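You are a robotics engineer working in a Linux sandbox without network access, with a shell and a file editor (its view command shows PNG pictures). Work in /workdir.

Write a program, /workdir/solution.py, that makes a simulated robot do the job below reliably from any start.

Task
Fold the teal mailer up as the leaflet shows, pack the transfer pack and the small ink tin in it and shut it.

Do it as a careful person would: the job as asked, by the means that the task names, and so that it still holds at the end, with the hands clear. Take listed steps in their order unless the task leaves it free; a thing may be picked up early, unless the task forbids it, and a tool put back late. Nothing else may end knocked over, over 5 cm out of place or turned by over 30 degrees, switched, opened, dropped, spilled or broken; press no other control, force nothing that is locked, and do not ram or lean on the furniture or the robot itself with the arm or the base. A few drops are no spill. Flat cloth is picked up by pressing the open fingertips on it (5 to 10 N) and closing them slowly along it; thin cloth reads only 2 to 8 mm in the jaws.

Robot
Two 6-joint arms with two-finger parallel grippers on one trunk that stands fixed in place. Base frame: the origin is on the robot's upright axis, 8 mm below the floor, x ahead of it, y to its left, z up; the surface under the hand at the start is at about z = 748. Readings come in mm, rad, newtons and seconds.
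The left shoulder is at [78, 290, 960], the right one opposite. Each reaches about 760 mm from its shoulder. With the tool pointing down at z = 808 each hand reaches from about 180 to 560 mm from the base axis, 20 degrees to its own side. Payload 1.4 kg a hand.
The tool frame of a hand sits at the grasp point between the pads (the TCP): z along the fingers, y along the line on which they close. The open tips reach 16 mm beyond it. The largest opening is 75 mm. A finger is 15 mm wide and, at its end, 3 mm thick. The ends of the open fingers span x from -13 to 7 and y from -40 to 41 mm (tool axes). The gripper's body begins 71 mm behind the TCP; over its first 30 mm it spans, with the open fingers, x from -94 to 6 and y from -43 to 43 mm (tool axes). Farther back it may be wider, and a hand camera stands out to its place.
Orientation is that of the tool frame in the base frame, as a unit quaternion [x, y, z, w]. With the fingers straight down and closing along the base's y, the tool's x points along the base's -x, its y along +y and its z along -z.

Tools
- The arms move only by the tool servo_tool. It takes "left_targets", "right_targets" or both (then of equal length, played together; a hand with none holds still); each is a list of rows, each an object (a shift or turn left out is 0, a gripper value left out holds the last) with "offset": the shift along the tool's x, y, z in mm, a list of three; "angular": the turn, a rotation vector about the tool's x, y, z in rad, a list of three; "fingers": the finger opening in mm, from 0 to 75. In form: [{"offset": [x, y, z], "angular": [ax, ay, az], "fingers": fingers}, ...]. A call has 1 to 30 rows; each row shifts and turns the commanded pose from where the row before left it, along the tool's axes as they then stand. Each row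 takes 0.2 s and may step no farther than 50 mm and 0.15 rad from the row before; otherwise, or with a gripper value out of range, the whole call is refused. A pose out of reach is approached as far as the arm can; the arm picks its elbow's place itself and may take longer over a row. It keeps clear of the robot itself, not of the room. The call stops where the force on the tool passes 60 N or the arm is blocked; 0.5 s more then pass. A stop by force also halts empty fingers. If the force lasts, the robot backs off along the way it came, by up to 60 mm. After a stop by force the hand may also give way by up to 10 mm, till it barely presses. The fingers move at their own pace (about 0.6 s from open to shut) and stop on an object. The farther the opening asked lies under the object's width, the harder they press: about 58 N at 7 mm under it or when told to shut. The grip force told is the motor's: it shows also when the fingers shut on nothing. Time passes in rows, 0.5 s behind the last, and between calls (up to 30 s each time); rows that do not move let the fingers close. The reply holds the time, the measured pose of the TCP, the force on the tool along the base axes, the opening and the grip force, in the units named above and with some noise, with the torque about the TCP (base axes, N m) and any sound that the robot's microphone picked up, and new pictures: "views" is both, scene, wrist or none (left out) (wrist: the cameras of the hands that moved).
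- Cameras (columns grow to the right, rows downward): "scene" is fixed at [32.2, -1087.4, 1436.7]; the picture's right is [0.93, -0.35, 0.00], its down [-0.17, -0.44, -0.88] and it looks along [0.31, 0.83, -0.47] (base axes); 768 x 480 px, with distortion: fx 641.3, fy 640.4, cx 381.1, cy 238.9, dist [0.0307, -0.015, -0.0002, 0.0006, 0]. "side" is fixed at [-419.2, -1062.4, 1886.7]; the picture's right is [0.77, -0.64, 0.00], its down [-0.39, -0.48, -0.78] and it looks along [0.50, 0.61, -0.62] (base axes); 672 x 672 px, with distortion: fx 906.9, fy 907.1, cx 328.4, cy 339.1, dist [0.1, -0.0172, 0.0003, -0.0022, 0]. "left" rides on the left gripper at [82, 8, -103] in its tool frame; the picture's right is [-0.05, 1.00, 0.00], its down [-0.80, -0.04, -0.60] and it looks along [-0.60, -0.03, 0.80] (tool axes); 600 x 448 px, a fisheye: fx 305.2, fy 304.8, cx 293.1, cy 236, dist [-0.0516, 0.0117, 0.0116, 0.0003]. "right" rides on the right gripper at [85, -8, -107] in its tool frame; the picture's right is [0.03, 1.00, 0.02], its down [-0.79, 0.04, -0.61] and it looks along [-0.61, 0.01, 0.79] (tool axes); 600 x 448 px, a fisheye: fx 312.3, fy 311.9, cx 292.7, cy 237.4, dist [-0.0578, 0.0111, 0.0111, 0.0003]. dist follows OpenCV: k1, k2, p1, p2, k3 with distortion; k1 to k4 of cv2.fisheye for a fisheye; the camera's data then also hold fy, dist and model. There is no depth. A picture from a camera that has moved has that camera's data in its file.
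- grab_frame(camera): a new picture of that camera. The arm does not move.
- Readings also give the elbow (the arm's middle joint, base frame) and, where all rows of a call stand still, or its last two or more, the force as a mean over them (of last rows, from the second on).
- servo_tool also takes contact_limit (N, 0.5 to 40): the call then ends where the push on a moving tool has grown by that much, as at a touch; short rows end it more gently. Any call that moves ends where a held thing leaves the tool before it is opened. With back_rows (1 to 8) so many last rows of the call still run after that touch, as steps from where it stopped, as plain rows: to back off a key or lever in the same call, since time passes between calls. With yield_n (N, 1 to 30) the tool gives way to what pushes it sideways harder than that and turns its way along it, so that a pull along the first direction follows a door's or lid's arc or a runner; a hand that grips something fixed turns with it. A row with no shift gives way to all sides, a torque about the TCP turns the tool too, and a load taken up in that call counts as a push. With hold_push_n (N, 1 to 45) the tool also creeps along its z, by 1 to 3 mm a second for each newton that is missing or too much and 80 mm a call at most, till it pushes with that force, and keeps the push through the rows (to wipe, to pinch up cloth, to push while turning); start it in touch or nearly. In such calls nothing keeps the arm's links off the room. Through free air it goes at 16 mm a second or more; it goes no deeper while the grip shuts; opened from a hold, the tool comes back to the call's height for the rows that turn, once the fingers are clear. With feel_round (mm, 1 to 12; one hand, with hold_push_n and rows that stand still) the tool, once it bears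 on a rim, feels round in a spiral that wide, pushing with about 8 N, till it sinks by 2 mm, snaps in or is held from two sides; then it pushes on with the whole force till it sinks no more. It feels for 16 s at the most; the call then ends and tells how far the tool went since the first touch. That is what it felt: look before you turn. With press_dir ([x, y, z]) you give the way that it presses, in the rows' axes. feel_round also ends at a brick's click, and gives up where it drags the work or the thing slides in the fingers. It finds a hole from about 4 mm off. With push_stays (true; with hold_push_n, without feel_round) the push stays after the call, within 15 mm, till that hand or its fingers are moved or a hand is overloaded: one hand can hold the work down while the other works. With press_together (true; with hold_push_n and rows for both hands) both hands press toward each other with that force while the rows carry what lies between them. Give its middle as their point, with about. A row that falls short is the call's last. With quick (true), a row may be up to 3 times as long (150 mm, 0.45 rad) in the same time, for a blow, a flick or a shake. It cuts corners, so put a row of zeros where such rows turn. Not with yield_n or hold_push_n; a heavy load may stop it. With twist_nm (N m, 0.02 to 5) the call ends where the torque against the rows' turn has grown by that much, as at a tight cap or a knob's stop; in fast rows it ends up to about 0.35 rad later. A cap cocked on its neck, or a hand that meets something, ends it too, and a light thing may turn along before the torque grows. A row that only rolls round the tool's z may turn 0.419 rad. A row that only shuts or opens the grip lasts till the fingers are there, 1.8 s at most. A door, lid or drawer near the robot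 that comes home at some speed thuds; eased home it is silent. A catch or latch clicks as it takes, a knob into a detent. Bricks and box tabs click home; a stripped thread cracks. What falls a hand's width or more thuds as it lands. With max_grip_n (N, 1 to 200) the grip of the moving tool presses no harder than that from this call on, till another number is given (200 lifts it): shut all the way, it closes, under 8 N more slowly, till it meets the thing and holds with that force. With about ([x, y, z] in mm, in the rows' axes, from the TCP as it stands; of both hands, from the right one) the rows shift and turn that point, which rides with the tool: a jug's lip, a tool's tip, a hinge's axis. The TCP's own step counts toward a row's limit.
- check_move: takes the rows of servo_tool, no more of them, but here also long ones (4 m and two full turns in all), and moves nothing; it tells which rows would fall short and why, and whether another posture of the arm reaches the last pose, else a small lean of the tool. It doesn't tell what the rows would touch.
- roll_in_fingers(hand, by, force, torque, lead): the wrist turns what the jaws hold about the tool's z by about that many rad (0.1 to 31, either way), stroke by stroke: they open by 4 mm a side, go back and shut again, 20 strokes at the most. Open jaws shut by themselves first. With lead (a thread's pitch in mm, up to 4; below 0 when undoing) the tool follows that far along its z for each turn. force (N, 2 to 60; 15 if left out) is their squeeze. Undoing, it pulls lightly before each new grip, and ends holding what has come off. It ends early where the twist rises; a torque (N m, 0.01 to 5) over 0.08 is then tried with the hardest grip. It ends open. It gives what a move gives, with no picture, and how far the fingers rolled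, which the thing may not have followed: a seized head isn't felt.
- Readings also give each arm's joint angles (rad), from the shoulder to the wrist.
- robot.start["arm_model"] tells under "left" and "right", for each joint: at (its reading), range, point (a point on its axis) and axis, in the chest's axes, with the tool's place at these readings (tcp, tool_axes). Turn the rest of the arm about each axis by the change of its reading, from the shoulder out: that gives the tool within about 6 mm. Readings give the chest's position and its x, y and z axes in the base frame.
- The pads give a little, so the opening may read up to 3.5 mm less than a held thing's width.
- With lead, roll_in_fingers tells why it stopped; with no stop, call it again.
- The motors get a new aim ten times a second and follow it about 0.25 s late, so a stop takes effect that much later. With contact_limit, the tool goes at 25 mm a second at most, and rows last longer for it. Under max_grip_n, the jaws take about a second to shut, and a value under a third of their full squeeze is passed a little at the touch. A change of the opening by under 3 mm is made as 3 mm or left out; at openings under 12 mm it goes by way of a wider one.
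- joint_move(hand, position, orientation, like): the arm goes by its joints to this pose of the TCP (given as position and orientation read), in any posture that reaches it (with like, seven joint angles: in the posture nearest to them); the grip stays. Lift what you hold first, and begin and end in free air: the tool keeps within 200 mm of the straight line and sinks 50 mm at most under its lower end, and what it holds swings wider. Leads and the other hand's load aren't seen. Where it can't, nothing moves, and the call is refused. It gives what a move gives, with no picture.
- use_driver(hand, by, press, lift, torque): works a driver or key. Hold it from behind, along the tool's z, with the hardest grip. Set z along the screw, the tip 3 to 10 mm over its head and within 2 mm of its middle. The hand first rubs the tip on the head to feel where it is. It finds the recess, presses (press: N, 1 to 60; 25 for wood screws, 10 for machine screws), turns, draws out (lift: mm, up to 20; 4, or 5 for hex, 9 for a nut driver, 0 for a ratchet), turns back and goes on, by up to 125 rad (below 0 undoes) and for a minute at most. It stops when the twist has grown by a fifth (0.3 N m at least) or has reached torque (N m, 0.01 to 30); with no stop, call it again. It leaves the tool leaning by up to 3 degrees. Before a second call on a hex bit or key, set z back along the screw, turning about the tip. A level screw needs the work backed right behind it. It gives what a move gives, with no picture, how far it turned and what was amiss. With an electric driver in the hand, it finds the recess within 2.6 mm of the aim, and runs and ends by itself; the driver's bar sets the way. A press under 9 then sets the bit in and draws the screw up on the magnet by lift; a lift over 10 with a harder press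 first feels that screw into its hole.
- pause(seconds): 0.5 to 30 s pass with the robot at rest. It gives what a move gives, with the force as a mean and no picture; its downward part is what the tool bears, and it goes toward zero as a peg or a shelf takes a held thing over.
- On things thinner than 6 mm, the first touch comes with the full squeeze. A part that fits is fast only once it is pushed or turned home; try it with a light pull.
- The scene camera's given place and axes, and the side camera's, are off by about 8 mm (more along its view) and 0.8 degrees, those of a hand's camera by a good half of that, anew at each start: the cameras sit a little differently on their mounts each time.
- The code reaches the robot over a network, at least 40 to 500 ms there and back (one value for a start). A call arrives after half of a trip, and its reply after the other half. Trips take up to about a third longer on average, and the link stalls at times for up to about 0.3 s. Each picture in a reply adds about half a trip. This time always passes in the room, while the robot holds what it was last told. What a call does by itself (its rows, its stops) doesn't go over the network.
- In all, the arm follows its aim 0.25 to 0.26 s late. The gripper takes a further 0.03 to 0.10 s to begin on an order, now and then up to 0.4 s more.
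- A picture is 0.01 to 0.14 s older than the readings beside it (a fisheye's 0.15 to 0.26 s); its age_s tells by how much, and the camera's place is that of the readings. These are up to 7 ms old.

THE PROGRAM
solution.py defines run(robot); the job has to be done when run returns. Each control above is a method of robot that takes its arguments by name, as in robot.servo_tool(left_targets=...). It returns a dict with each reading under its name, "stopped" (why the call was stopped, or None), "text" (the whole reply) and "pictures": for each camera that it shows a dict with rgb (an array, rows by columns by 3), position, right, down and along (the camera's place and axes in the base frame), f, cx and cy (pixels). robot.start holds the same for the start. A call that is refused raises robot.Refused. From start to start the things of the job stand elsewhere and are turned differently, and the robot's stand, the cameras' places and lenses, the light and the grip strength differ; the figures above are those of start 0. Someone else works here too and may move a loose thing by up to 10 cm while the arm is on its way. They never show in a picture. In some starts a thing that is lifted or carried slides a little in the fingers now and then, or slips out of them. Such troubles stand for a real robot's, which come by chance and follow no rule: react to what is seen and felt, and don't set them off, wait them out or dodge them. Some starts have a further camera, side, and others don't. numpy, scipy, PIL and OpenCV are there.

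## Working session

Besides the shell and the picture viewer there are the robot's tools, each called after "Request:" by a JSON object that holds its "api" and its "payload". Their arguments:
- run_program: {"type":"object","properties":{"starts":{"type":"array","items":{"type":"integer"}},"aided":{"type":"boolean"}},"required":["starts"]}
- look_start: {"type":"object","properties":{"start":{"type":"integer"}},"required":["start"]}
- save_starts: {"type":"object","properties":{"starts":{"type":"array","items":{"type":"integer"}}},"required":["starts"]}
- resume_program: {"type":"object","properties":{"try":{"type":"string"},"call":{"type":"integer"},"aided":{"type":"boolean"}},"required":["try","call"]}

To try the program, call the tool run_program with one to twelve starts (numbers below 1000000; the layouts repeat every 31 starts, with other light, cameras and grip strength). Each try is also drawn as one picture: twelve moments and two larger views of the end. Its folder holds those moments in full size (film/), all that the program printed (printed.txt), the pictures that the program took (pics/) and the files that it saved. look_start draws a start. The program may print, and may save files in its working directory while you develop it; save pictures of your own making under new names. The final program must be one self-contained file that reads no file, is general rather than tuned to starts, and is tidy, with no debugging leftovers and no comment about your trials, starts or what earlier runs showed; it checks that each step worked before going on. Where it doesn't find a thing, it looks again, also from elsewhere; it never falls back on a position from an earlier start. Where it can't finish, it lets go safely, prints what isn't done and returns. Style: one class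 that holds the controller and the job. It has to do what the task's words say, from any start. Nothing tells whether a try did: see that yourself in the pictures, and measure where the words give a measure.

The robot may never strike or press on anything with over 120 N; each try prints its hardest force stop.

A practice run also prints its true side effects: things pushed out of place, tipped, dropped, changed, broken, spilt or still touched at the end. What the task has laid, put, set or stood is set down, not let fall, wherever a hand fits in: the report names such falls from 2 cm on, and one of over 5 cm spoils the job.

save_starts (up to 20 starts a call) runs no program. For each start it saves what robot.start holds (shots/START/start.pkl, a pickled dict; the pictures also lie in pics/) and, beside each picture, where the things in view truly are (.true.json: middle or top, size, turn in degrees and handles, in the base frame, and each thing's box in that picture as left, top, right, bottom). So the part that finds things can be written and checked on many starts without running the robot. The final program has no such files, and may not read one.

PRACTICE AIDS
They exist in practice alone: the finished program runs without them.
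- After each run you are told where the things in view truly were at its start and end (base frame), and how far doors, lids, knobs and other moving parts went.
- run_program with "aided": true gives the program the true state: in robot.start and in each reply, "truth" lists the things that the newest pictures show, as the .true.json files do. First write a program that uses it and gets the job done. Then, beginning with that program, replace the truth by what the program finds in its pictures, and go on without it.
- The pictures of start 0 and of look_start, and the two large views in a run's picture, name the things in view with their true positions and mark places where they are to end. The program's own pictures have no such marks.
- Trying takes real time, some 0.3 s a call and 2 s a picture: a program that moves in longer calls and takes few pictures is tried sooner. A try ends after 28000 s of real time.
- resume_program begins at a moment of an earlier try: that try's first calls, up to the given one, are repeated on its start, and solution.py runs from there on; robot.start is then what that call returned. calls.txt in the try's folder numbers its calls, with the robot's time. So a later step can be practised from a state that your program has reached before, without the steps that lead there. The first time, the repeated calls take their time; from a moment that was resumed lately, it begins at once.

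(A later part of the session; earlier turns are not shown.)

```bash
cd /workdir && ls && ls dev src runs && cat src/p1_geometry.py
```

```text
L
dev
pics
runs
shots
solution.py
src
start0
v
dev:
__pycache__
base.py
c1.py
c2.py
c3.py
c4.py
c5.py
cam.py
chk.py
core.py
dry.py
exp.py
fit0.py
kin.py
lab.py
m1.py
mk.sh
r1.py
r2.py
r3.py
r4.py
tools_summary.py
x_crank.py
x_ear.py
x_front.py
x_front2.py
x_pry.py

runs:
003_start8
004_start25
004_start8
005_start8
006_start8
007_start8
008_start8
009_start8
010_start8
011_start8
012_start8
013_start8
014_start8
015_start8
016_start8
017_start8
018_start8
019_start8
020_start8
021_start8
022_start8
023_start8
024_start8
025_start8
026_start8
027_start8
028_start8
029_start8
030_start8
031_start8
032_start8
033_start8
034_start21
034_start39
034_start4
034_start5
035_start39

src:
p1_geometry.py
p2_vision.py
p3_motion.py
p4_seeing.py
p5_placing.py
p6_folding.py
"""Folds the teal mailer up, packs the transfer pack and the ink tin, and shuts it.

Lengths are in mm, forces in N. The mailer's frame has its origin in the middle
of the floor panel: x along the width, y toward the lid, z up.
"""
from collections import namedtuple

import cv2
import numpy as np
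from scipy.optimize import least_squares
from scipy.spatial.transform import Rotation

DEG = np.pi / 180
HANDS = ("left", "right")
UP = np.array([0.0, 0.0, 1.0])


# ------------------------------------------------------------------ poses

def rot(v):
    """Rotation matrix of a rotation vector."""
    v = np.asarray(v, float)
    a = np.sqrt(v @ v)
    if a < 1e-12:
        return np.eye(3)
    x, y, z = v / a
    k = np.array([[0, -z, y], [z, 0, -x], [-y, x, 0]])
    return np.eye(3) + np.sin(a) * k + (1 - np.cos(a)) * k @ k


def rotvec(r):
    v = np.array([r[2, 1] - r[1, 2], r[0, 2] - r[2, 0], r[1, 0] - r[0, 1]]) / 2
    s, c = np.sqrt(v @ v), (r[0, 0] + r[1, 1] + r[2, 2] - 1) / 2
    if s < 1e-3 and c < 0:
        return Rotation.from_matrix(r[:3, :3]).as_rotvec()
    return v * (np.arctan2(s, c) / s if s > 1e-12 else 1)


def pose(r=None, p=(0, 0, 0)):
    t = np.eye(4)
    if r is not None:
        t[:3, :3] = r
    t[:3, 3] = p
    return t


def shift(x=0, y=0, z=0):
    return pose(None, (x, y, z))


def twist(x):
    return pose(rot(x[:3]), x[3:6])


def flat_pose(x, y, z, yaw):
    return pose(rot([0, 0, yaw * DEG]), (x, y, z))


def yaw_of(t):
    return np.arctan2(t[1, 0], t[0, 0]) / DEG


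def inv(t):
    return pose(t[:3, :3].T, -t[:3, :3].T @ t[:3, 3])


def apply(t, p):
    return np.asarray(p, float) @ t[:3, :3].T + t[:3, 3]


def unit(v):
    v = np.asarray(v, float)
    return v / np.maximum(np.linalg.norm(v, axis=-1, keepdims=True), 1e-12)


def wrap(degrees):
    return (degrees + 180) % 360 - 180


def heading(degrees):
    return np.array([np.cos(degrees * DEG), np.sin(degrees * DEG), 0.0])


def apart(a, b):
    """How far two places of the mailer differ, at about its side walls."""
    return np.linalg.norm((a - b)[:2, 3]) + 100 * DEG * abs(wrap(yaw_of(a) - yaw_of(b)))


def blend(a, b, s):
    turn = rot(s * rotvec(a[:3, :3].T @ b[:3, :3]))
    return pose(a[:3, :3] @ turn, a[:3, 3] + s * (b[:3, 3] - a[:3, 3]))


def aim(camera_side, lean=0, lean_to=0):
    """Tool axes: fingers down, the camera toward one heading, the wrist leant toward another."""
    x = heading(camera_side)
    return rot(lean * DEG * heading(lean_to + 90)) @ np.array([x, np.cross(-UP, x), -UP]).T


# ------------------------------------------------------------------ the arms

JOINTS = [0, 1, 3, 4, 5, 6]
TIP = shift(z=16)                                   # from the TCP to the fingers' ends
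STIFFNESS = np.array([80, 80, 80, 17, 17, 14]) * 1e3  # N mm per rad
FRICTION_LAG = np.array([0.003, 0.012, 0.006, 0.004, 0.006, 0.006])
LINK_MASS = np.array([1.4, 1.0, 0.47, 0.4, 0.6])
# An arm's errors: joint offsets (6), sag per N m (4), its mount (6), its camera's mount (6).
ERROR_MEAN = np.r_[np.zeros(6), np.array([0.08, 0.1, 0.65, 0.8]) * DEG, np.zeros(12)]
ERROR_SPREAD = np.r_[[2 * DEG] * 6, np.array([0.07, 0.1, 0.2, 0.4]) * DEG,
                     np.array([0.4, 0.5, 0.01]) * DEG, [10.0, 8.0, 6.0], [0.3 * DEG] * 3, [2.5, 2.5, 5.0]]


def arm_chain(start, hand):
    m, chest = start["arm_model"][hand], np.array(start["chest position"])
    u, _, vt = np.linalg.svd(np.array(m["tool_axes"]).T)
    return {"at": np.array(m["at"])[JOINTS], "range": np.array(m["range"])[JOINTS],
            "point": np.array(m["point"])[JOINTS] + chest, "axis": unit(np.array(m["axis"])[JOINTS]),
            "tip": pose(u @ vt, np.array(m["tcp"]) + chest) @ TIP}


def forward(chain, q):
    """Pose of the fingertips, with a point on and the direction of each joint's axis."""
    r, p, points, axes = np.eye(3), np.zeros(3), [], []
    for axis, point, angle in zip(chain["axis"], chain["point"], q - chain["at"]):
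        points.append(r @ point + p)
        axes.append(r @ axis)
        turn = rot(axis * angle)
        p, r = p + r @ (point - turn @ point), r @ turn
    return pose(r, p) @ chain["tip"], np.array(points), np.array(axes)


def inverse(chain, goal, q, steps=25):
    """Joint angles near q for a fingertip pose, and by how much they miss it."""
    q = np.array(q, float)
    for _ in range(steps):
        t, points, axes = forward(chain, q)
        e = np.r_[goal[:3, 3] - t[:3, 3], 200 * rotvec(goal[:3, :3] @ t[:3, :3].T)]
        if e @ e < 2e-3:
            break
        j = np.r_[np.cross(axes, t[:3, 3] - points).T, 200 * axes.T]
        d = np.linalg.solve(j.T @ j + 10 * np.eye(6), j.T @ e)
        q += d * min(1, 0.5 / max(np.abs(d).max(), 1e-9))
        q[2] = max(q[2], 0.55)
    return q, np.sqrt(e @ e)


def joint_error(chain, errors, q):
    """How far the links stand from the motors' readings: offsets, and sag under their weight."""
    t, p, a = forward(chain, q)
    centres = np.array([(p[1] + p[2]) / 2, (p[2] + p[3]) / 2, (p[3] + p[4]) / 2, p[5], apply(t, [-44, 0, -116])])
    torque = [9.81e-3 * (LINK_MASS[j - 1:] @ (centres[j - 1:] - p[j])) @ [a[j][1], -a[j][0], 0] for j in range(1, 5)]
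    return errors[:6] + np.r_[0, errors[6:10] * torque, 0]


def true_tip(chain, errors, q):
    return twist(errors[10:16]) @ forward(chain, q + joint_error(chain, errors, q))[0]


def finger_hull(side, opening):
    """Corners of one finger in the fingertips' frame."""
    corners = [(7, 0, 0), (-7, 0, 0), (7, 4, 0), (-7, 4, 0), (10, 0, -82), (-60, 0, -82), (-50, 0, -58),
               (10, 22, -62), (10, 22, -82), (-60, 22, -82)]
    return np.array([(x, side * (y + opening / 2), z) for x, y, z in corners], float)


def arm_balls(chain, q):
    """Balls (x, y, z, radius) that cover an arm from the elbow to the root of the fingers."""
    t, p, a = forward(chain, q)
    body = [(x, y, -96, 24) for x in (-10, -44, -78) for y in (-28, 28)]
    body += [(-44, 0, -130, 33), (-44, 0, -165, 33), (-44, 0, -195, 35), (15, 0, -130, 12), (50, 0, -130, 12)]
    body = np.array(body + [(93, 0, -130, 24)], float)
    links = [(*(p[3] + s * (p[2] - p[3])), 40) for s in np.linspace(0, 1, 7)] + [(*p[4], 42)]
    return np.r_[links, np.c_[apply(t, body[:, :3]), body[:, 3]]]


# ------------------------------------------------------------------ the mailer

HALF_CARD = 1.5
FLOOR_X, FLOOR_Y = 103.2, 61.4
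WALL, EAR_X, WING_X, LID = 63.0, 99.8, 92.0, 119.7


def die_line():
    """The blank's panels: name -> (parent, point on the crease, crease direction, outline)."""
    def both(half):
        return half + [(-x, y) for x, y in half[::-1]]

    panels = {
        "floor": (None, (0, 0), (1, 0), both([(103.2, -61.4), (103.2, 61.4)])),
        "front": ("floor", (0, -61.4), (-1, 0), both([(99.8, -124.4), (99.8, -61.4)])),
        "back": ("floor", (0, 61.4), (1, 0), both([(99.8, 61.4), (99.8, 124.5)])),
        "lid": ("back", (0, 124.5), (1, 0), both([(92, 124.5), (92, 244.2)])),
        "tuck": ("lid", (0, 244.2), (1, 0), both([(88.5, 244.2), (88.5, 284), (84, 296), (72, 301)])),
    }
    ear = [(99.8, 64.5), (153, 64.5), (157, 68), (157, 106.5), (131, 120), (99.8, 122.5)]
    beside = {
        "outer": ("floor", 103.2, [(103.2, -61.4), (166.2, -61.4), (166.2, 61.4), (103.2, 61.4)]),
        "top": ("outer", 166.2, [(166.2, -58), (172.9, -58), (172.9, 58), (166.2, 58)]),
        "inner": ("top", 172.9, [(172.9, -58), (234, -55), (234, 55), (172.9, 58)]),
        "front ear": ("front", 99.8, [(x, -y) for x, y in ear[::-1]]),
        "back ear": ("back", 99.8, ear),
        "wing": ("lid", 92, [(92, 128), (105, 132), (118, 141.5), (132, 157), (146.5, 178), (146.5, 220), (92, 238)]),
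    }
    for side, s in (("left", -1), ("right", 1)):
        for name, (parent, crease, outline) in beside.items():
            parent = f"{side} {parent}" if parent in beside else parent
            panels[f"{side} {name}"] = (parent, (s * crease, 0), (0, -s), [(s * x, y) for x, y in outline[::s]])
    return {name: (parent, np.array([*point, 0.0]), np.array([*axis, 0.0]), np.array(outline, float))
            for name, (parent, point, axis, outline) in panels.items()}


PANELS = die_line()
FLAT = dict.fromkeys(PANELS, 0.0)


def panel_poses(floor, angles):
    """For each panel, the pose that takes it from the flat blank to where it stands."""
    poses = {"floor": floor}
    for name, (parent, point, axis, _) in PANELS.items():
        if parent:
            r = rot(axis * angles[name] * DEG)
            poses[name] = poses[parent] @ pose(r, point - r @ point)
    return poses


def placed(panel, point, angles):
    """Where a point of the flat blank gets to, in the mailer's frame, with some creases bent."""
    return apply(panel_poses(np.eye(4), {**FLAT, **angles})[panel], point)


def edge_samples(step=5.0):
    """Points along all panels' edges, in the flat blank: panel number, point, outward direction."""
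    rows = []
    for k, (_, _, _, outline) in enumerate(PANELS.values()):
        for a, b in zip(outline, np.roll(outline, -1, 0)):
            length, t = np.linalg.norm(b - a), unit(b - a)
            if length > 10:
                rows += [(k, *(a + t * s), 0, t[1], -t[0], 0) for s in np.linspace(3, length - 3, int(length / step))]
    rows = np.array(rows)
    notch = (np.abs(rows[:, 1]) < 13) & (rows[:, 2] < -120)
    tab = (np.abs(rows[:, 1]) > 233) & (np.abs(np.abs(rows[:, 2]) - 31.5) < 12)
    rows = rows[~notch & ~tab]
    return rows[:, 0].astype(int), rows[:, 1:4], rows[:, 4:7]


EDGE_PANEL, EDGE_POINT, EDGE_OUT = edge_samples()


def card_depth(poses, eye, points):
    """Where the rays from the eye through the points first meet card, as a share of the way."""
    depth = np.full(len(points), np.inf)
    for name, t in poses.items():
        outline = PANELS[name][3]
        o, d = apply(inv(t), eye), (points - eye) @ t[:3, :3]
        s = (np.sign(o[2]) * HALF_CARD - o[2]) / np.where(np.abs(d[:, 2]) < 1e-6, 1e-6, d[:, 2])
        hit = o[:2] + s[:, None] * d[:, :2]
        along = np.roll(outline, -1, 0) - outline
        out = np.c_[along[:, 1], -along[:, 0]]
        inside = (hit @ out.T <= (outline * out).sum(1)).all(1) & (s > 0)
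        depth = np.where(inside, np.minimum(depth, s), depth)
    return depth
```

```bash
cd /workdir && cat src/p3_motion.py src/p6_folding.py
```

```text
# ------------------------------------------------------------------ the job

Stance = namedtuple("Stance", "pose opening push")    # the fingertips' pose, the gap between them, their force
SIDE = {"left": -1, "right": 1}
OTHER = {"left": "right", "right": "left"}
TABLE_Z, TABLE_Z_SPREAD = 742.0, 8.0
FRONT = flat_pose(0, 0, 0, -90)                       # the base frame, turned like the mailer at work


class MailerJob:
    """Drives both arms and does the job. A step that goes wrong raises RuntimeError."""

    def __init__(self, robot):
        self.robot = robot
        self.reply = robot.start
        self.chain = {hand: arm_chain(robot.start, hand) for hand in HANDS}
        self.errors = {hand: ERROR_MEAN.copy() for hand in HANDS}
        self.mount = {hand: inv(self.read_pose(hand)) @ camera_pose(robot.start["pictures"][hand]) for hand in HANDS}
        self.command, self.aimed, self.lag, self.goal = {}, {}, {}, {}
        for hand in HANDS:
            self.take_over(hand)
        self.sightings, self.placements, self.fixed = [], [], {}
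        self.floor = None
        self.angles = dict.fromkeys(PANELS, 0.0)

    # ---------------------------------------------------------- moving

    def read_pose(self, hand):
        turn = Rotation.from_quat(self.reply[f"{hand}_orientation"]).as_matrix()
        return pose(turn, self.reply[f"{hand}_position"]) @ TIP

    def joints(self, hand):
        return inverse(self.chain[hand], self.read_pose(hand), np.array(self.reply[f"{hand}_joint angles"])[JOINTS])[0]

    def tip(self, hand):
        return true_tip(self.chain[hand], self.errors[hand], self.joints(hand))

    def width(self, hand):
        return self.reply[f"{hand}_gripper_width"]

    def take_over(self, hand):
        """Goes on from where the arm has got to."""
        self.command[hand], self.aimed[hand], self.lag[hand] = self.read_pose(hand), self.joints(hand), np.zeros(6)
        self.goal[hand] = Stance(self.tip(hand), self.width(hand), np.zeros(3))

    def stance(self, hand, point, tool, opening=0, finger=0, push=(0, 0, 0), frame=None):
        """A stance given for the right hand in the mailer's frame; the left hand gets its mirror image.

        With finger (1 or -1, along the tool's y) the point is that finger's tip, else the middle.
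        """
        mirror = (self.floor if frame is None else frame) @ np.diag([SIDE[hand], 1, 1, 1])
        local = pose(tool, point) @ shift(y=-finger * opening / 2)
        return Stance(mirror @ local @ np.diag([1, SIDE[hand], 1, 1]), opening, mirror[:3, :3] @ push)

    def solve(self, hand, target, q):
        """The motor angles near q that truly put the fingertips at a pose; None if it is out of reach."""
        chain, errors = self.chain[hand], self.errors[hand]
        links, miss = inverse(chain, inv(twist(errors[10:16])) @ target, q + joint_error(chain, errors, q))
        q = links - joint_error(chain, errors, links - joint_error(chain, errors, links))
        within = (q > chain["range"][:, 0] + 0.03).all() and (q < chain["range"][:, 1] - 0.03).all()
        return q if miss < 1 and within else None

    def plan(self, hand, stances):
        """The servo rows for a run of stances, allowing for the joints' friction and softness."""
        chain, q, lag, command = self.chain[hand], self.aimed[hand], self.lag[hand], self.command[hand]
        (_, opening, push), rows = self.goal[hand], []
        for stance, following in zip(stances, stances[1:] + stances[-1:]):
            before, q = q, self.solve(hand, stance.pose, q)
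            if q is None:
                raise RuntimeError(f"the {hand} hand can't reach {stance.pose[:3, 3].round()}")
            tip, points, axes = forward(chain, q)
            give = np.cross(axes, tip[:3, 3] - points) / STIFFNESS[:, None]
            lag = np.clip(lag + 2 * (q - before) + 0.5 * give @ (stance.push - push), -FRICTION_LAG, FRICTION_LAG)
            last, command, push = command, forward(chain, q + lag + give @ stance.push)[0], stance.push
            step = TIP @ inv(last) @ command @ inv(TIP)
            rows.append({"offset": step[:3, 3].tolist(), "angular": rotvec(step).tolist()})
            change = abs(stance.opening - opening)
            if change >= 4 or (change > 0.5 and following.opening == stance.opening):
                opening = rows[-1]["fingers"] = float(np.clip(stance.opening, 0, 75))
        return rows, (q, lag, command, stances[-1])

    def move(self, paths, step=35, **options):
        """Takes one or both hands through their stances, together and on straight lines."""
        dense = {hand: [self.goal[hand]] for hand in paths}
        for k in range(max(map(len, paths.values()))):
            legs = {hand: (dense[hand][-1], path[min(k, len(path) - 1)]) for hand, path in paths.items()}
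            count = 1 + int(max(max(np.linalg.norm((b.pose - a.pose)[:3, 3]) / step, np.linalg.norm(b.push - a.push) / 3,
                                    np.linalg.norm(rotvec(inv(a.pose) @ b.pose)) / 0.11,
                                    abs(b.opening - a.opening) / min(step, 20)) for a, b in legs.values()))
            for hand, (a, b) in legs.items():
                dense[hand] += [Stance(blend(a.pose, b.pose, s), a.opening + s * (b.opening - a.opening),
                                       a.push + s * (b.push - a.push)) for s in np.arange(1, count) / count] + [b]
        plans = {hand: self.plan(hand, stances[1:]) for hand, stances in dense.items()}
        for hand, (rows, state) in plans.items():
            self.aimed[hand], self.lag[hand], self.command[hand], self.goal[hand] = state
        for k in range(0, len(rows), 30):
            targets = {f"{hand}_targets": plan[0][k:k + 30] for hand, plan in plans.items()}
            self.reply = self.robot.servo_tool(**targets, **options)
            trouble = self.reply["stopped"] or [f"{key}: {why}" for key, why in self.reply.items() if "out of reach" in key]
            if trouble:
                for hand in paths:
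                    self.take_over(hand)
                raise RuntimeError(f"a move was cut short ({trouble})")

    def go(self, hand, *stances, **options):
        self.move({hand: stances}, **options)

    def jump(self, hand, stance):
        """Goes to a stance in free air by the joints, which also makes the commanded pose known exactly."""
        q = self.solve(hand, stance.pose, self.aimed[hand])
        command = forward(self.chain[hand], q)[0]
        self.reply = self.robot.joint_move(hand=hand, position=(command @ inv(TIP))[:3, 3].tolist(),
                                           orientation=Rotation.from_matrix(command[:3, :3]).as_quat().tolist())
        self.aimed[hand], self.lag[hand], self.command[hand] = q, np.zeros(6), command
        self.goal[hand] = stance._replace(opening=self.goal[hand].opening)

    def lookout(self, hand, turn=25):
        """High over the table, looking ahead and by so many degrees toward the other hand."""
        point = np.array([300, 60, 1000]) + 260 * heading(90 + turn)
        return self.stance(hand, point, aim(turn - 90, 12, turn - 90), frame=FRONT)

    # ---------------------------------------------------------- bending card

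    def hold(self, hand, spot, tool, press=20, other=None):
        """Presses the mailer on the table at a spot, while the other hand may go to a stance."""
        above, down = (self.stance(hand, (*spot, z), tool) for z in (35, 3))
        self.let_go(hand)
        self.move({hand: [above], **({OTHER[hand]: [other]} if other else {})})
        self.go(hand, down, down._replace(push=-press * UP), step=12)

    def let_go(self, hand):
        if self.goal[hand].push.any():
            eased = self.goal[hand]._replace(push=np.zeros(3))
            self.go(hand, eased, eased._replace(pose=shift(z=25) @ eased.pose))

    def shortfall(self, hand):
        """The force that it takes to keep the fingertips as far from their goal as they are."""
        tip, points, axes = forward(self.chain[hand], self.aimed[hand])
        lever = np.cross(axes, tip[:3, 3] - points)
        return np.linalg.solve(lever.T @ (lever / STIFFNESS[:, None]), (self.goal[hand].pose - self.tip(hand))[:3, 3])

    def braced(self, hand, stances, step=14):
        """Moves a hand while the other, if it is pressing the mailer down, pushes back against it."""
        held = self.goal[OTHER[hand]]
        counter = [held._replace(push=np.r_[-0.7 * s.push[:2], held.push[2]]) for s in stances]
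        self.move({hand: stances, **({OTHER[hand]: counter} if held.push[2] < 0 else {})}, step=step)

    def bend(self, hand, stance_at, stages, force=2.5, most=20.0):
        """Pushes a panel along a path, stage by stage, learning from the hand's lag how hard to push.

        The path's stances carry the direction of the push.
        """
        for a, b in zip(stages, stages[1:]):
            stances = [stance_at((a + b) / 2), stance_at(b)]
            self.braced(hand, [s._replace(push=force * s.push) for s in stances])
            force = np.clip(force + self.shortfall(hand) @ stances[1].push + 0.7, 1, most)

    def unbend(self, hand, stance_at, start, end):
        """Goes back along the path with the panel as it springs back."""
        force = np.linalg.norm(self.goal[hand].push)
        stances = {share: stance_at(start + share * (end - start)) for share in np.linspace(0.2, 1, 5)}
        self.braced(hand, [s._replace(push=force * max(0, 0.8 - share) * s.push) for share, s in stances.items()], 20)

    def pry(self, hand, edge_at, top):
        """Lifts a flat panel by one fingertip against its edge, far enough for its crease to keep a set."""
        def at(angle, out=0, rise=0, inward=0, down=0):
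            point = edge_at(angle) + (out, 0, rise - 1.2)
            return self.stance(hand, point, rot([0, 6 * DEG, 0]) @ aim(-90, 8, -90), 60, -1, (-inward, 0, -down))

        self.go(hand, at(0, 4, 30))
        self.go(hand, at(0, 4, 3), at(0, 4, down=2), step=10)
        self.go(hand, *[at(0, inward=f, down=2) for f in (2, 4, 6)], at(0, inward=6, down=1),
                *[at(s * top, inward=f, down=d) for s, f, d in ((0.16, 6, 0), (0.33, 6, -1), (0.6, 5, 0), (1, 4, 2))],
                at(top, inward=3, down=2), at(0.6 * top), at(0.45 * top, 12), step=14)

    def crank(self, hand, wall):
        """Raises the front or the back wall part way by its ear."""
        ear, s = f"right {wall} ear", 1 if wall == "back" else -1

        def at(angle, opening=0, out=0, bent=48):
            tool = rot([s * angle * DEG, 0, 0]) @ rot([0, 42 * DEG, 0]) @ aim(-90, 3 - 9 * s, -90)
            return self.stance(hand, placed(ear, (135 + out, 97 * s, 0), {wall: angle, ear: bent}), tool, opening)

        self.hold(OTHER[hand], (20, -10), aim(-90, 25, 0), other=at(0, 40, 70))
        self.pry(hand, lambda angle: placed(ear, (157, 90 * s, 0), {ear: angle}), 75)
        self.go(hand, at(0, 40, 35, 40), at(0, 40, 0, 40), at(0, 8), at(0), at(0), at(0))
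        if self.width(hand) < 1:
            raise RuntimeError(f"the {wall} wall's ear wasn't caught")
        self.go(hand, *[at(angle) for angle in (18, 36, 53, 53, 53, 40, 25)], at(25, 20), at(25, 20, 50))
```

```bash
cd /workdir && cat src/p2_vision.py src/p4_seeing.py src/p5_placing.py
```

```text
# ------------------------------------------------------------------ pictures

def camera_pose(picture):
    u, _, vt = np.linalg.svd(np.array([picture["right"], picture["down"], picture["along"]], float).T)
    return pose(u @ vt, picture["position"])


def project(view, points, camera=None):
    c = apply(inv(view["pose"] if camera is None else camera), points)
    d = view["dist"]
    if view["model"] == "fisheye":
        r = np.maximum(np.hypot(c[..., 0], c[..., 1]), 1e-9)
        angle = np.arctan2(r, c[..., 2])
        a2 = np.minimum(angle, 1.4) ** 2
        scale = angle * (1 + a2 * (d[0] + a2 * (d[1] + a2 * (d[2] + a2 * d[3])))) / r
        x, y = c[..., 0] * scale, c[..., 1] * scale
    else:
        z = np.maximum(c[..., 2], 1.0)
        a, b = c[..., 0] / z, c[..., 1] / z
        r2 = np.minimum(a * a + b * b, 1.5)
        k = 1 + r2 * (d[0] + r2 * (d[1] + r2 * d[4]))
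        x = a * k + 2 * d[2] * a * b + d[3] * (r2 + 2 * a * a)
        y = b * k + d[2] * (r2 + 2 * b * b) + 2 * d[3] * a * b
    return np.clip(np.stack([view["f"] * x + view["cx"], view["fy"] * y + view["cy"]], -1), -1e4, 1e4)


def sample(image, uv):
    """Values of an image at an array of pixel positions; zero outside it."""
    grid = uv.astype(np.float32).reshape(len(uv), -1, 2)
    return cv2.remap(image, grid[..., 0], grid[..., 1], cv2.INTER_LINEAR).reshape(uv.shape[:-1] + image.shape[2:])


def make_view(picture, camera, hulls=(), balls=()):
    """A picture ready for measuring: its colours, its tealness, and where the robot doesn't hide it."""
    view = {k: picture[k] for k in ("f", "fy", "cx", "cy", "dist", "model")}
    rgb = cv2.GaussianBlur(picture["rgb"].astype(np.float32), (0, 0), 0.7)
    chroma = rgb[..., 1] + rgb[..., 2] - 2 * rgb[..., 0]
    view.update(pose=camera, rgb=rgb, chroma=chroma, teal=chroma / (rgb.sum(-1) + 20))
    clear = np.zeros(rgb.shape[:2], np.uint8)
    clear[3:-3, 3:-3] = 1
    if view["model"] == "fisheye":
        rows, columns = np.indices(clear.shape)
        clear[np.hypot(columns - view["cx"], rows - view["cy"]) > 1.02 * view["f"]] = 0
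    for hull in hulls:
        dense = np.concatenate([(s * hull[:, None] + (1 - s) * hull[None]).reshape(-1, 3) for s in (0.25, 0.5)])
        cv2.fillConvexPoly(clear, cv2.convexHull(project(view, dense).astype(np.int32)), 0)
    for *centre, radius in balls:
        ahead = apply(inv(camera), centre)
        if ahead[2] > 0:
            u, v = project(view, centre)
            cv2.circle(clear, (int(u), int(v)), int(view["f"] * np.arcsin(min(1, radius / np.linalg.norm(ahead)))), 0, -1)
    view["clear"] = cv2.erode(clear, np.ones((11, 11), np.uint8)).astype(np.float32)
    return view


def outline_in(view, poses):
    """The edge samples that should show against the room: numbers, points in the blank, pixels, normals."""
    eye = view["pose"][:3, 3]
    t = np.array(list(poses.values()))[EDGE_PANEL]
    facing = (unit(eye - np.einsum("nij,nj->ni", t[:, :3, :3], EDGE_POINT) - t[:, :3, 3]) * t[:, :3, 2]).sum(1)
    local = EDGE_POINT + np.sign(facing)[:, None] * HALF_CARD * UP
    points = np.einsum("nij,nj->ni", t[:, :3, :3], local) + t[:, :3, 3]
    out = np.einsum("nij,nj->ni", t[:, :3, :3], EDGE_OUT)
    along = np.cross(t[:, :3, 2], out)
    aside = unit(np.cross(along, points - eye))
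    aside *= np.sign((aside * out).sum(1))[:, None] * np.linalg.norm(points - eye, axis=1)[:, None] / view["f"]
    shown = (np.abs(facing) > 0.12) & (card_depth(poses, eye, points - 2.5 * aside) < np.inf)
    for beyond in (points + 0.7 * aside, points + 3 * aside + 2 * unit(aside)):
        shown &= card_depth(poses, eye, beyond) == np.inf
    uv = project(view, points)
    tangent = project(view, points + along) - uv
    normal = unit(np.c_[tangent[:, 1], -tangent[:, 0]])
    normal *= np.sign(((project(view, points + aside) - uv) * normal).sum(1))[:, None]
    numbers = np.flatnonzero(shown & (sample(view["clear"], uv) > 0.99))
    return numbers, local[numbers], uv[numbers], normal[numbers]


def find_edges(view, uv, normal, reach):
    """Along each normal, the offset in pixels to where the teal ends; NaN where it doesn't."""
    s = np.arange(-reach - 3, reach + 3.01, 0.5)
    grid = uv[:, None] + s[None, :, None] * normal[:, None]
    teal, chroma, clear = (sample(view[k], grid) for k in ("teal", "chroma", "clear"))
    drop = chroma[:, 5:-7] - chroma[:, 7:-5]
    ends = (teal[:, :-12] > 0.2) & (teal[:, 12:] < 0.45 * teal[:, :-12]) & (clear[:, 12:] > 0.99)
    score = drop * ends * (1 - 0.5 * np.abs(s[6:-6]) / reach)
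    rows, k = np.arange(len(uv)), np.clip(score.argmax(1), 1, drop.shape[1] - 2)
    a, b, c = drop[rows, k - 1], drop[rows, k], drop[rows, k + 1]
    offset = s[k + 6] + 0.25 * np.clip((a - c) / np.minimum(a - 2 * b + c, -1e-3), -2, 2)
    return np.where(score[rows, k] > 3, offset, np.nan)


def fit_mailer(views, floor, angles, spread, loose=None, slack=(0.25, 0.8), reaches=(12, 8, 5, 3, 2)):
    """Pulls the model's outline onto the pictures' edges.

    spread: how far the floor may be off (x, y, z, yaw); loose: the same for creases, by name;
    slack: the same for each camera (degrees, mm).
    """
    loose = loose or {}
    own = 4 + len(loose)
    sigma = np.r_[spread, list(loose.values()), np.tile([slack[0] * DEG] * 3 + [slack[1]] * 3 + [0.3], len(views))]

    def state(z):
        x = z * sigma
        bent = {**angles, **{name: angles[name] + a for name, a in zip(loose, x[4:own])}}
        rest = x[own:].reshape(-1, 7)
        return floor @ flat_pose(*x[:4]), bent, [v["pose"] @ twist(r) for v, r in zip(views, rest)], rest[:, 6]

    def misses(z, found):
        where, bent, cameras, bleed = state(z)
        poses = np.array(list(panel_poses(where, bent).values()))
        parts = []
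        for view, camera, b, (numbers, local, target, normal) in zip(views, cameras, bleed, found):
            t = poses[EDGE_PANEL[numbers]]
            points = np.einsum("nij,nj->ni", t[:, :3, :3], local) + t[:, :3, 3]
            parts.append(((project(view, points, camera) - target) * normal).sum(1) + b)
        return np.concatenate(parts)

    z, eye = np.zeros(len(sigma)), np.eye(len(sigma))
    for reach in reaches:
        where, bent, cameras, _ = state(z)
        poses, found, expected = panel_poses(where, bent), [], []
        for view, camera in zip(views, cameras):
            numbers, local, uv, normal = outline_in({**view, "pose": camera}, poses)
            offset = find_edges(view, uv, normal, reach) if len(uv) else np.zeros(0)
            ok = np.isfinite(offset)
            found.append((numbers[ok], local[ok], uv[ok] + offset[ok, None] * normal[ok], normal[ok]))
            expected.append(numbers)
        scale = max(0.7, reach / 4)
        for _ in range(3):
            r = misses(z, found)
            j = np.array([(misses(z + 1e-3 * e, found) - r) / 1e-3 for e in eye]).T
            step = np.zeros(len(z))
            for _ in range(4):
                w = 1 / (scale ** 2 + (r + j @ step) ** 2) / 2
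                information = j.T @ (j * w[:, None]) + eye
                step = -np.linalg.solve(information, j.T @ (w * r) + z)
            z = z + step
    where, bent, cameras, _ = state(z)
    matched = np.concatenate([f[0] for f in found])[np.abs(misses(z, found)) < 1.6]
    hits, due = (np.bincount(EDGE_PANEL[n], minlength=len(PANELS)) for n in (matched, np.concatenate(expected)))
    covariance = np.linalg.inv(information) * np.outer(sigma, sigma)
    return {"floor": where, "angles": bent, "cameras": cameras, "covariance": covariance,
            "hits": dict(zip(PANELS, hits)), "due": dict(zip(PANELS, due)),
            "count": hits.sum(), "share": hits.sum() / max(due.sum(), 1)}


def table_grid(z, cell):
    """Points of the table's plane in front of the robot, rows along x and columns along y."""
    x, y = np.meshgrid(np.arange(0, 1100, cell), np.arange(-850, 750, cell), indexing="ij")
    return np.stack([x, y, np.full(x.shape, z)], -1)


def search_blank(view, z):
    """The flat blank's best rough place in a picture, and how much of it is seen there (0 to 1)."""
    cell, half = 6.0, 54
    grid = table_grid(z, cell)
    uv = project(view, grid)
    teal, bright = sample(view["teal"], uv), sample(view["rgb"], uv).sum(-1)
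    evidence = np.where(teal > 0.24, 1.0, np.where(bright > 230, -1.0, -0.2)) * (sample(view["clear"], uv) > 0.99)
    evidence = np.pad(evidence.astype(np.float32), half)
    best = (0.0, None)
    for yaw in range(0, 360, 4):
        shape = np.zeros((2 * half + 1,) * 2, np.float32)
        for _, _, _, outline in PANELS.values():
            corners = outline @ rot([0, 0, yaw * DEG])[:2, :2].T / cell + half
            cv2.fillConvexPoly(shape, np.round(corners[:, ::-1] * 16).astype(np.int32), 1.0, shift=4)
        _, score, _, (column, row) = cv2.minMaxLoc(cv2.matchTemplate(evidence, shape / shape.sum(), cv2.TM_CCORR))
        if score > best[0]:
            best = (score, flat_pose(*grid[row, column], yaw))
    return best[::-1]


def sight_blank(view, floor, rough):
    """The camera's pose in the flat blank's frame, with a weight matrix; None if the blank doesn't fit."""
    fit = fit_mailer([view], floor, dict.fromkeys(PANELS, 0.0), [1e-3] * 4, slack=(4, 25),
                     reaches=(30, 22, 14, 8, 5, 3, 2, 2) if rough else (16, 10, 5, 3, 2, 2))
    if fit["count"] < 70 or fit["share"] < 0.65:
        return None
    covariance = fit["covariance"][4:10, 4:10] + np.diag([(0.15 * DEG) ** 2] * 3 + [0.7 ** 2] * 3)
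    return inv(floor) @ fit["cameras"][0], np.linalg.cholesky(np.linalg.inv(covariance)).T

    # ---------------------------------------------------------- seeing

    def camera(self, hand, q, errors):
        return true_tip(self.chain[hand], errors, q) @ self.mount[hand] @ twist(errors[16:])

    def view(self, name):
        """A new picture of a hand's camera or a fixed one, with the arms masked out."""
        picture = self.robot.grab_frame(camera=name)["pictures"][name]
        hulls, balls = [], []
        for hand in HANDS:
            q, errors = self.joints(hand), self.errors[hand]
            hulls += [apply(self.tip(hand), finger_hull(side, self.width(hand))) for side in (-1, 1)]
            arm = arm_balls(self.chain[hand], q + joint_error(self.chain[hand], errors, q))
            arm[:, :3] = apply(twist(errors[10:16]), arm[:, :3])
            balls += list(arm[:-3] if hand == name else arm)
        if name in HANDS:
            return make_view(picture, self.camera(name, self.joints(name), self.errors[name]), hulls, balls)
        return make_view(picture, self.fixed.get(name, camera_pose(picture)), hulls, balls)

    def settle(self):
        self.reply = self.robot.pause(seconds=0.5)

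    def sight(self, hand):
        """Measures a hand's camera against the flat blank, and learns the arm's errors from it."""
        view = self.view(hand)
        known = sum(s[0] == hand for s in self.sightings)
        seen = sight_blank(view, self.floor, known < 4) if known else None
        if seen is None:
            guess, score = search_blank(view, self.floor[2, 3] if self.placements else TABLE_Z)
            seen = sight_blank(view, guess, True) if score > 0.35 else None
        if seen is None:
            return False
        found = view["pose"] @ inv(seen[0])
        if not self.placements or (known and apart(found, self.floor) > (12 if known >= 4 else 40)):
            self.placements.append([*found[:2, 3], yaw_of(found)])
        self.sightings.append((hand, len(self.placements) - 1, self.joints(hand), *seen))
        self.adjust()
        return True

    def adjust(self):
        """Fits both arms' errors, the table's height and the blank's places to all sightings."""
        count = len(self.placements)
        mean = np.r_[ERROR_MEAN, ERROR_MEAN, TABLE_Z, np.ravel(self.placements)]
        spread = np.r_[ERROR_SPREAD, ERROR_SPREAD, TABLE_Z_SPREAD, [300, 300, 90] * count]
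        x = np.r_[self.errors["left"], self.errors["right"], mean[44:]]

        def miss(own, hand, q, camera, weight):
            e = inv(flat_pose(own[23], own[24], own[22], own[25]) @ camera) @ self.camera(hand, q, own[:22])
            return weight @ np.r_[rotvec(e), e[:3, 3]]

        for _ in range(2):
            r, j = np.zeros((len(self.sightings), 6)), np.zeros((len(self.sightings), 6, len(x)))
            for n, (hand, place, *seen) in enumerate(self.sightings):
                own = np.r_[22 * HANDS.index(hand) + np.arange(22), 44, 45 + 3 * place + np.arange(3)]
                r[n] = miss(x[own], hand, *seen)
                j[n][:, own] = np.array([miss(x[own] + d, hand, *seen) - r[n] for d in np.diag(spread[own] * 1e-4)]).T / 1e-4
            trust = np.ones(len(r))
            for _ in range(4):
                information = np.einsum("n,nia,nib->ab", trust, j, j) + np.eye(len(x))
                step = -np.linalg.solve(information, np.einsum("n,nia,ni->a", trust, j, r) + (x - mean) / spread)
                trust = 1 / (1 + ((r + j @ step) ** 2).sum(1) / 30)
            x = x + step * spread
        self.errors = {"left": x[:22], "right": x[22:44]}
        for hand in HANDS:
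            self.goal[hand] = self.goal[hand]._replace(pose=true_tip(self.chain[hand], self.errors[hand], self.aimed[hand]))
        self.placements = x[45:].reshape(-1, 3).tolist()
        self.floor = flat_pose(x[-3], x[-2], x[44], x[-1])

    def survey(self):
        for hand in HANDS:
            self.jump(hand, self.lookout(hand, 45))
        for turn in (45, 10, -30):
            self.move({hand: [self.lookout(hand, turn)] for hand in HANDS})
            self.settle()
            for hand in HANDS:
                self.sight(hand)

    def calibrate(self):
        """Shows each hand's camera the flat blank from postures like those of the work."""
        postures = [((150, -40, 120), (-90, 40, 0)), ((130, 90, 140), (-70, 55, -30)), ((70, 40, 200), (-60, 30, -70)),
                    ((60, 20, 150), (-10, 45, -90)), ((70, -10, 110), (25, 10, -60)), ((40, 0, 130), (-10, 25, 0)),
                    ((-10, -40, 130), (-130, 20, 0)), ((80, -70, 110), (-90, 0, 0))]
        for hand in HANDS:
            for point, tool in postures:
                self.go(hand, self.stance(hand, point, aim(*tool)))
                self.settle()
                self.sight(hand)
            self.go(hand, self.lookout(hand, 0))

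    # ---------------------------------------------------------- placing the mailer

    def pressing(self, hand, point, rise=0, press=0):
        """Shut fingertips on a point of the room, leaning toward their own shoulder."""
        x, y, _ = self.chain[hand]["point"][0] - point
        home = np.arctan2(y, x) / DEG
        return Stance(pose(aim(home, 22, home), point + rise * UP), 0, -press * UP)

    def drag(self, target, spots):
        """Slides the mailer over the table with both hands pressing on the given spots."""
        def at(hand, share, rise=0, press=0, pull=0):
            here, ahead = (apply(blend(self.floor, target, s), [*spots[hand], 3.5]) for s in (share, share + 0.01))
            stance = self.pressing(hand, here, rise, press)
            return stance._replace(push=stance.push + pull * unit(ahead - here))

        self.move({hand: [at(hand, 0, 40)] for hand in HANDS})
        self.move({hand: [at(hand, 0), at(hand, 0, 0, 4.5), *[at(hand, s, 0, 4.5, 2.5) for s in np.linspace(0, 1, 7)],
                          at(hand, 1, 0, 4.5, 2.5), at(hand, 1, 0, 4.5), at(hand, 1), at(hand, 1, 40)]
                   for hand in HANDS}, step=14)
        self.floor = target
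```

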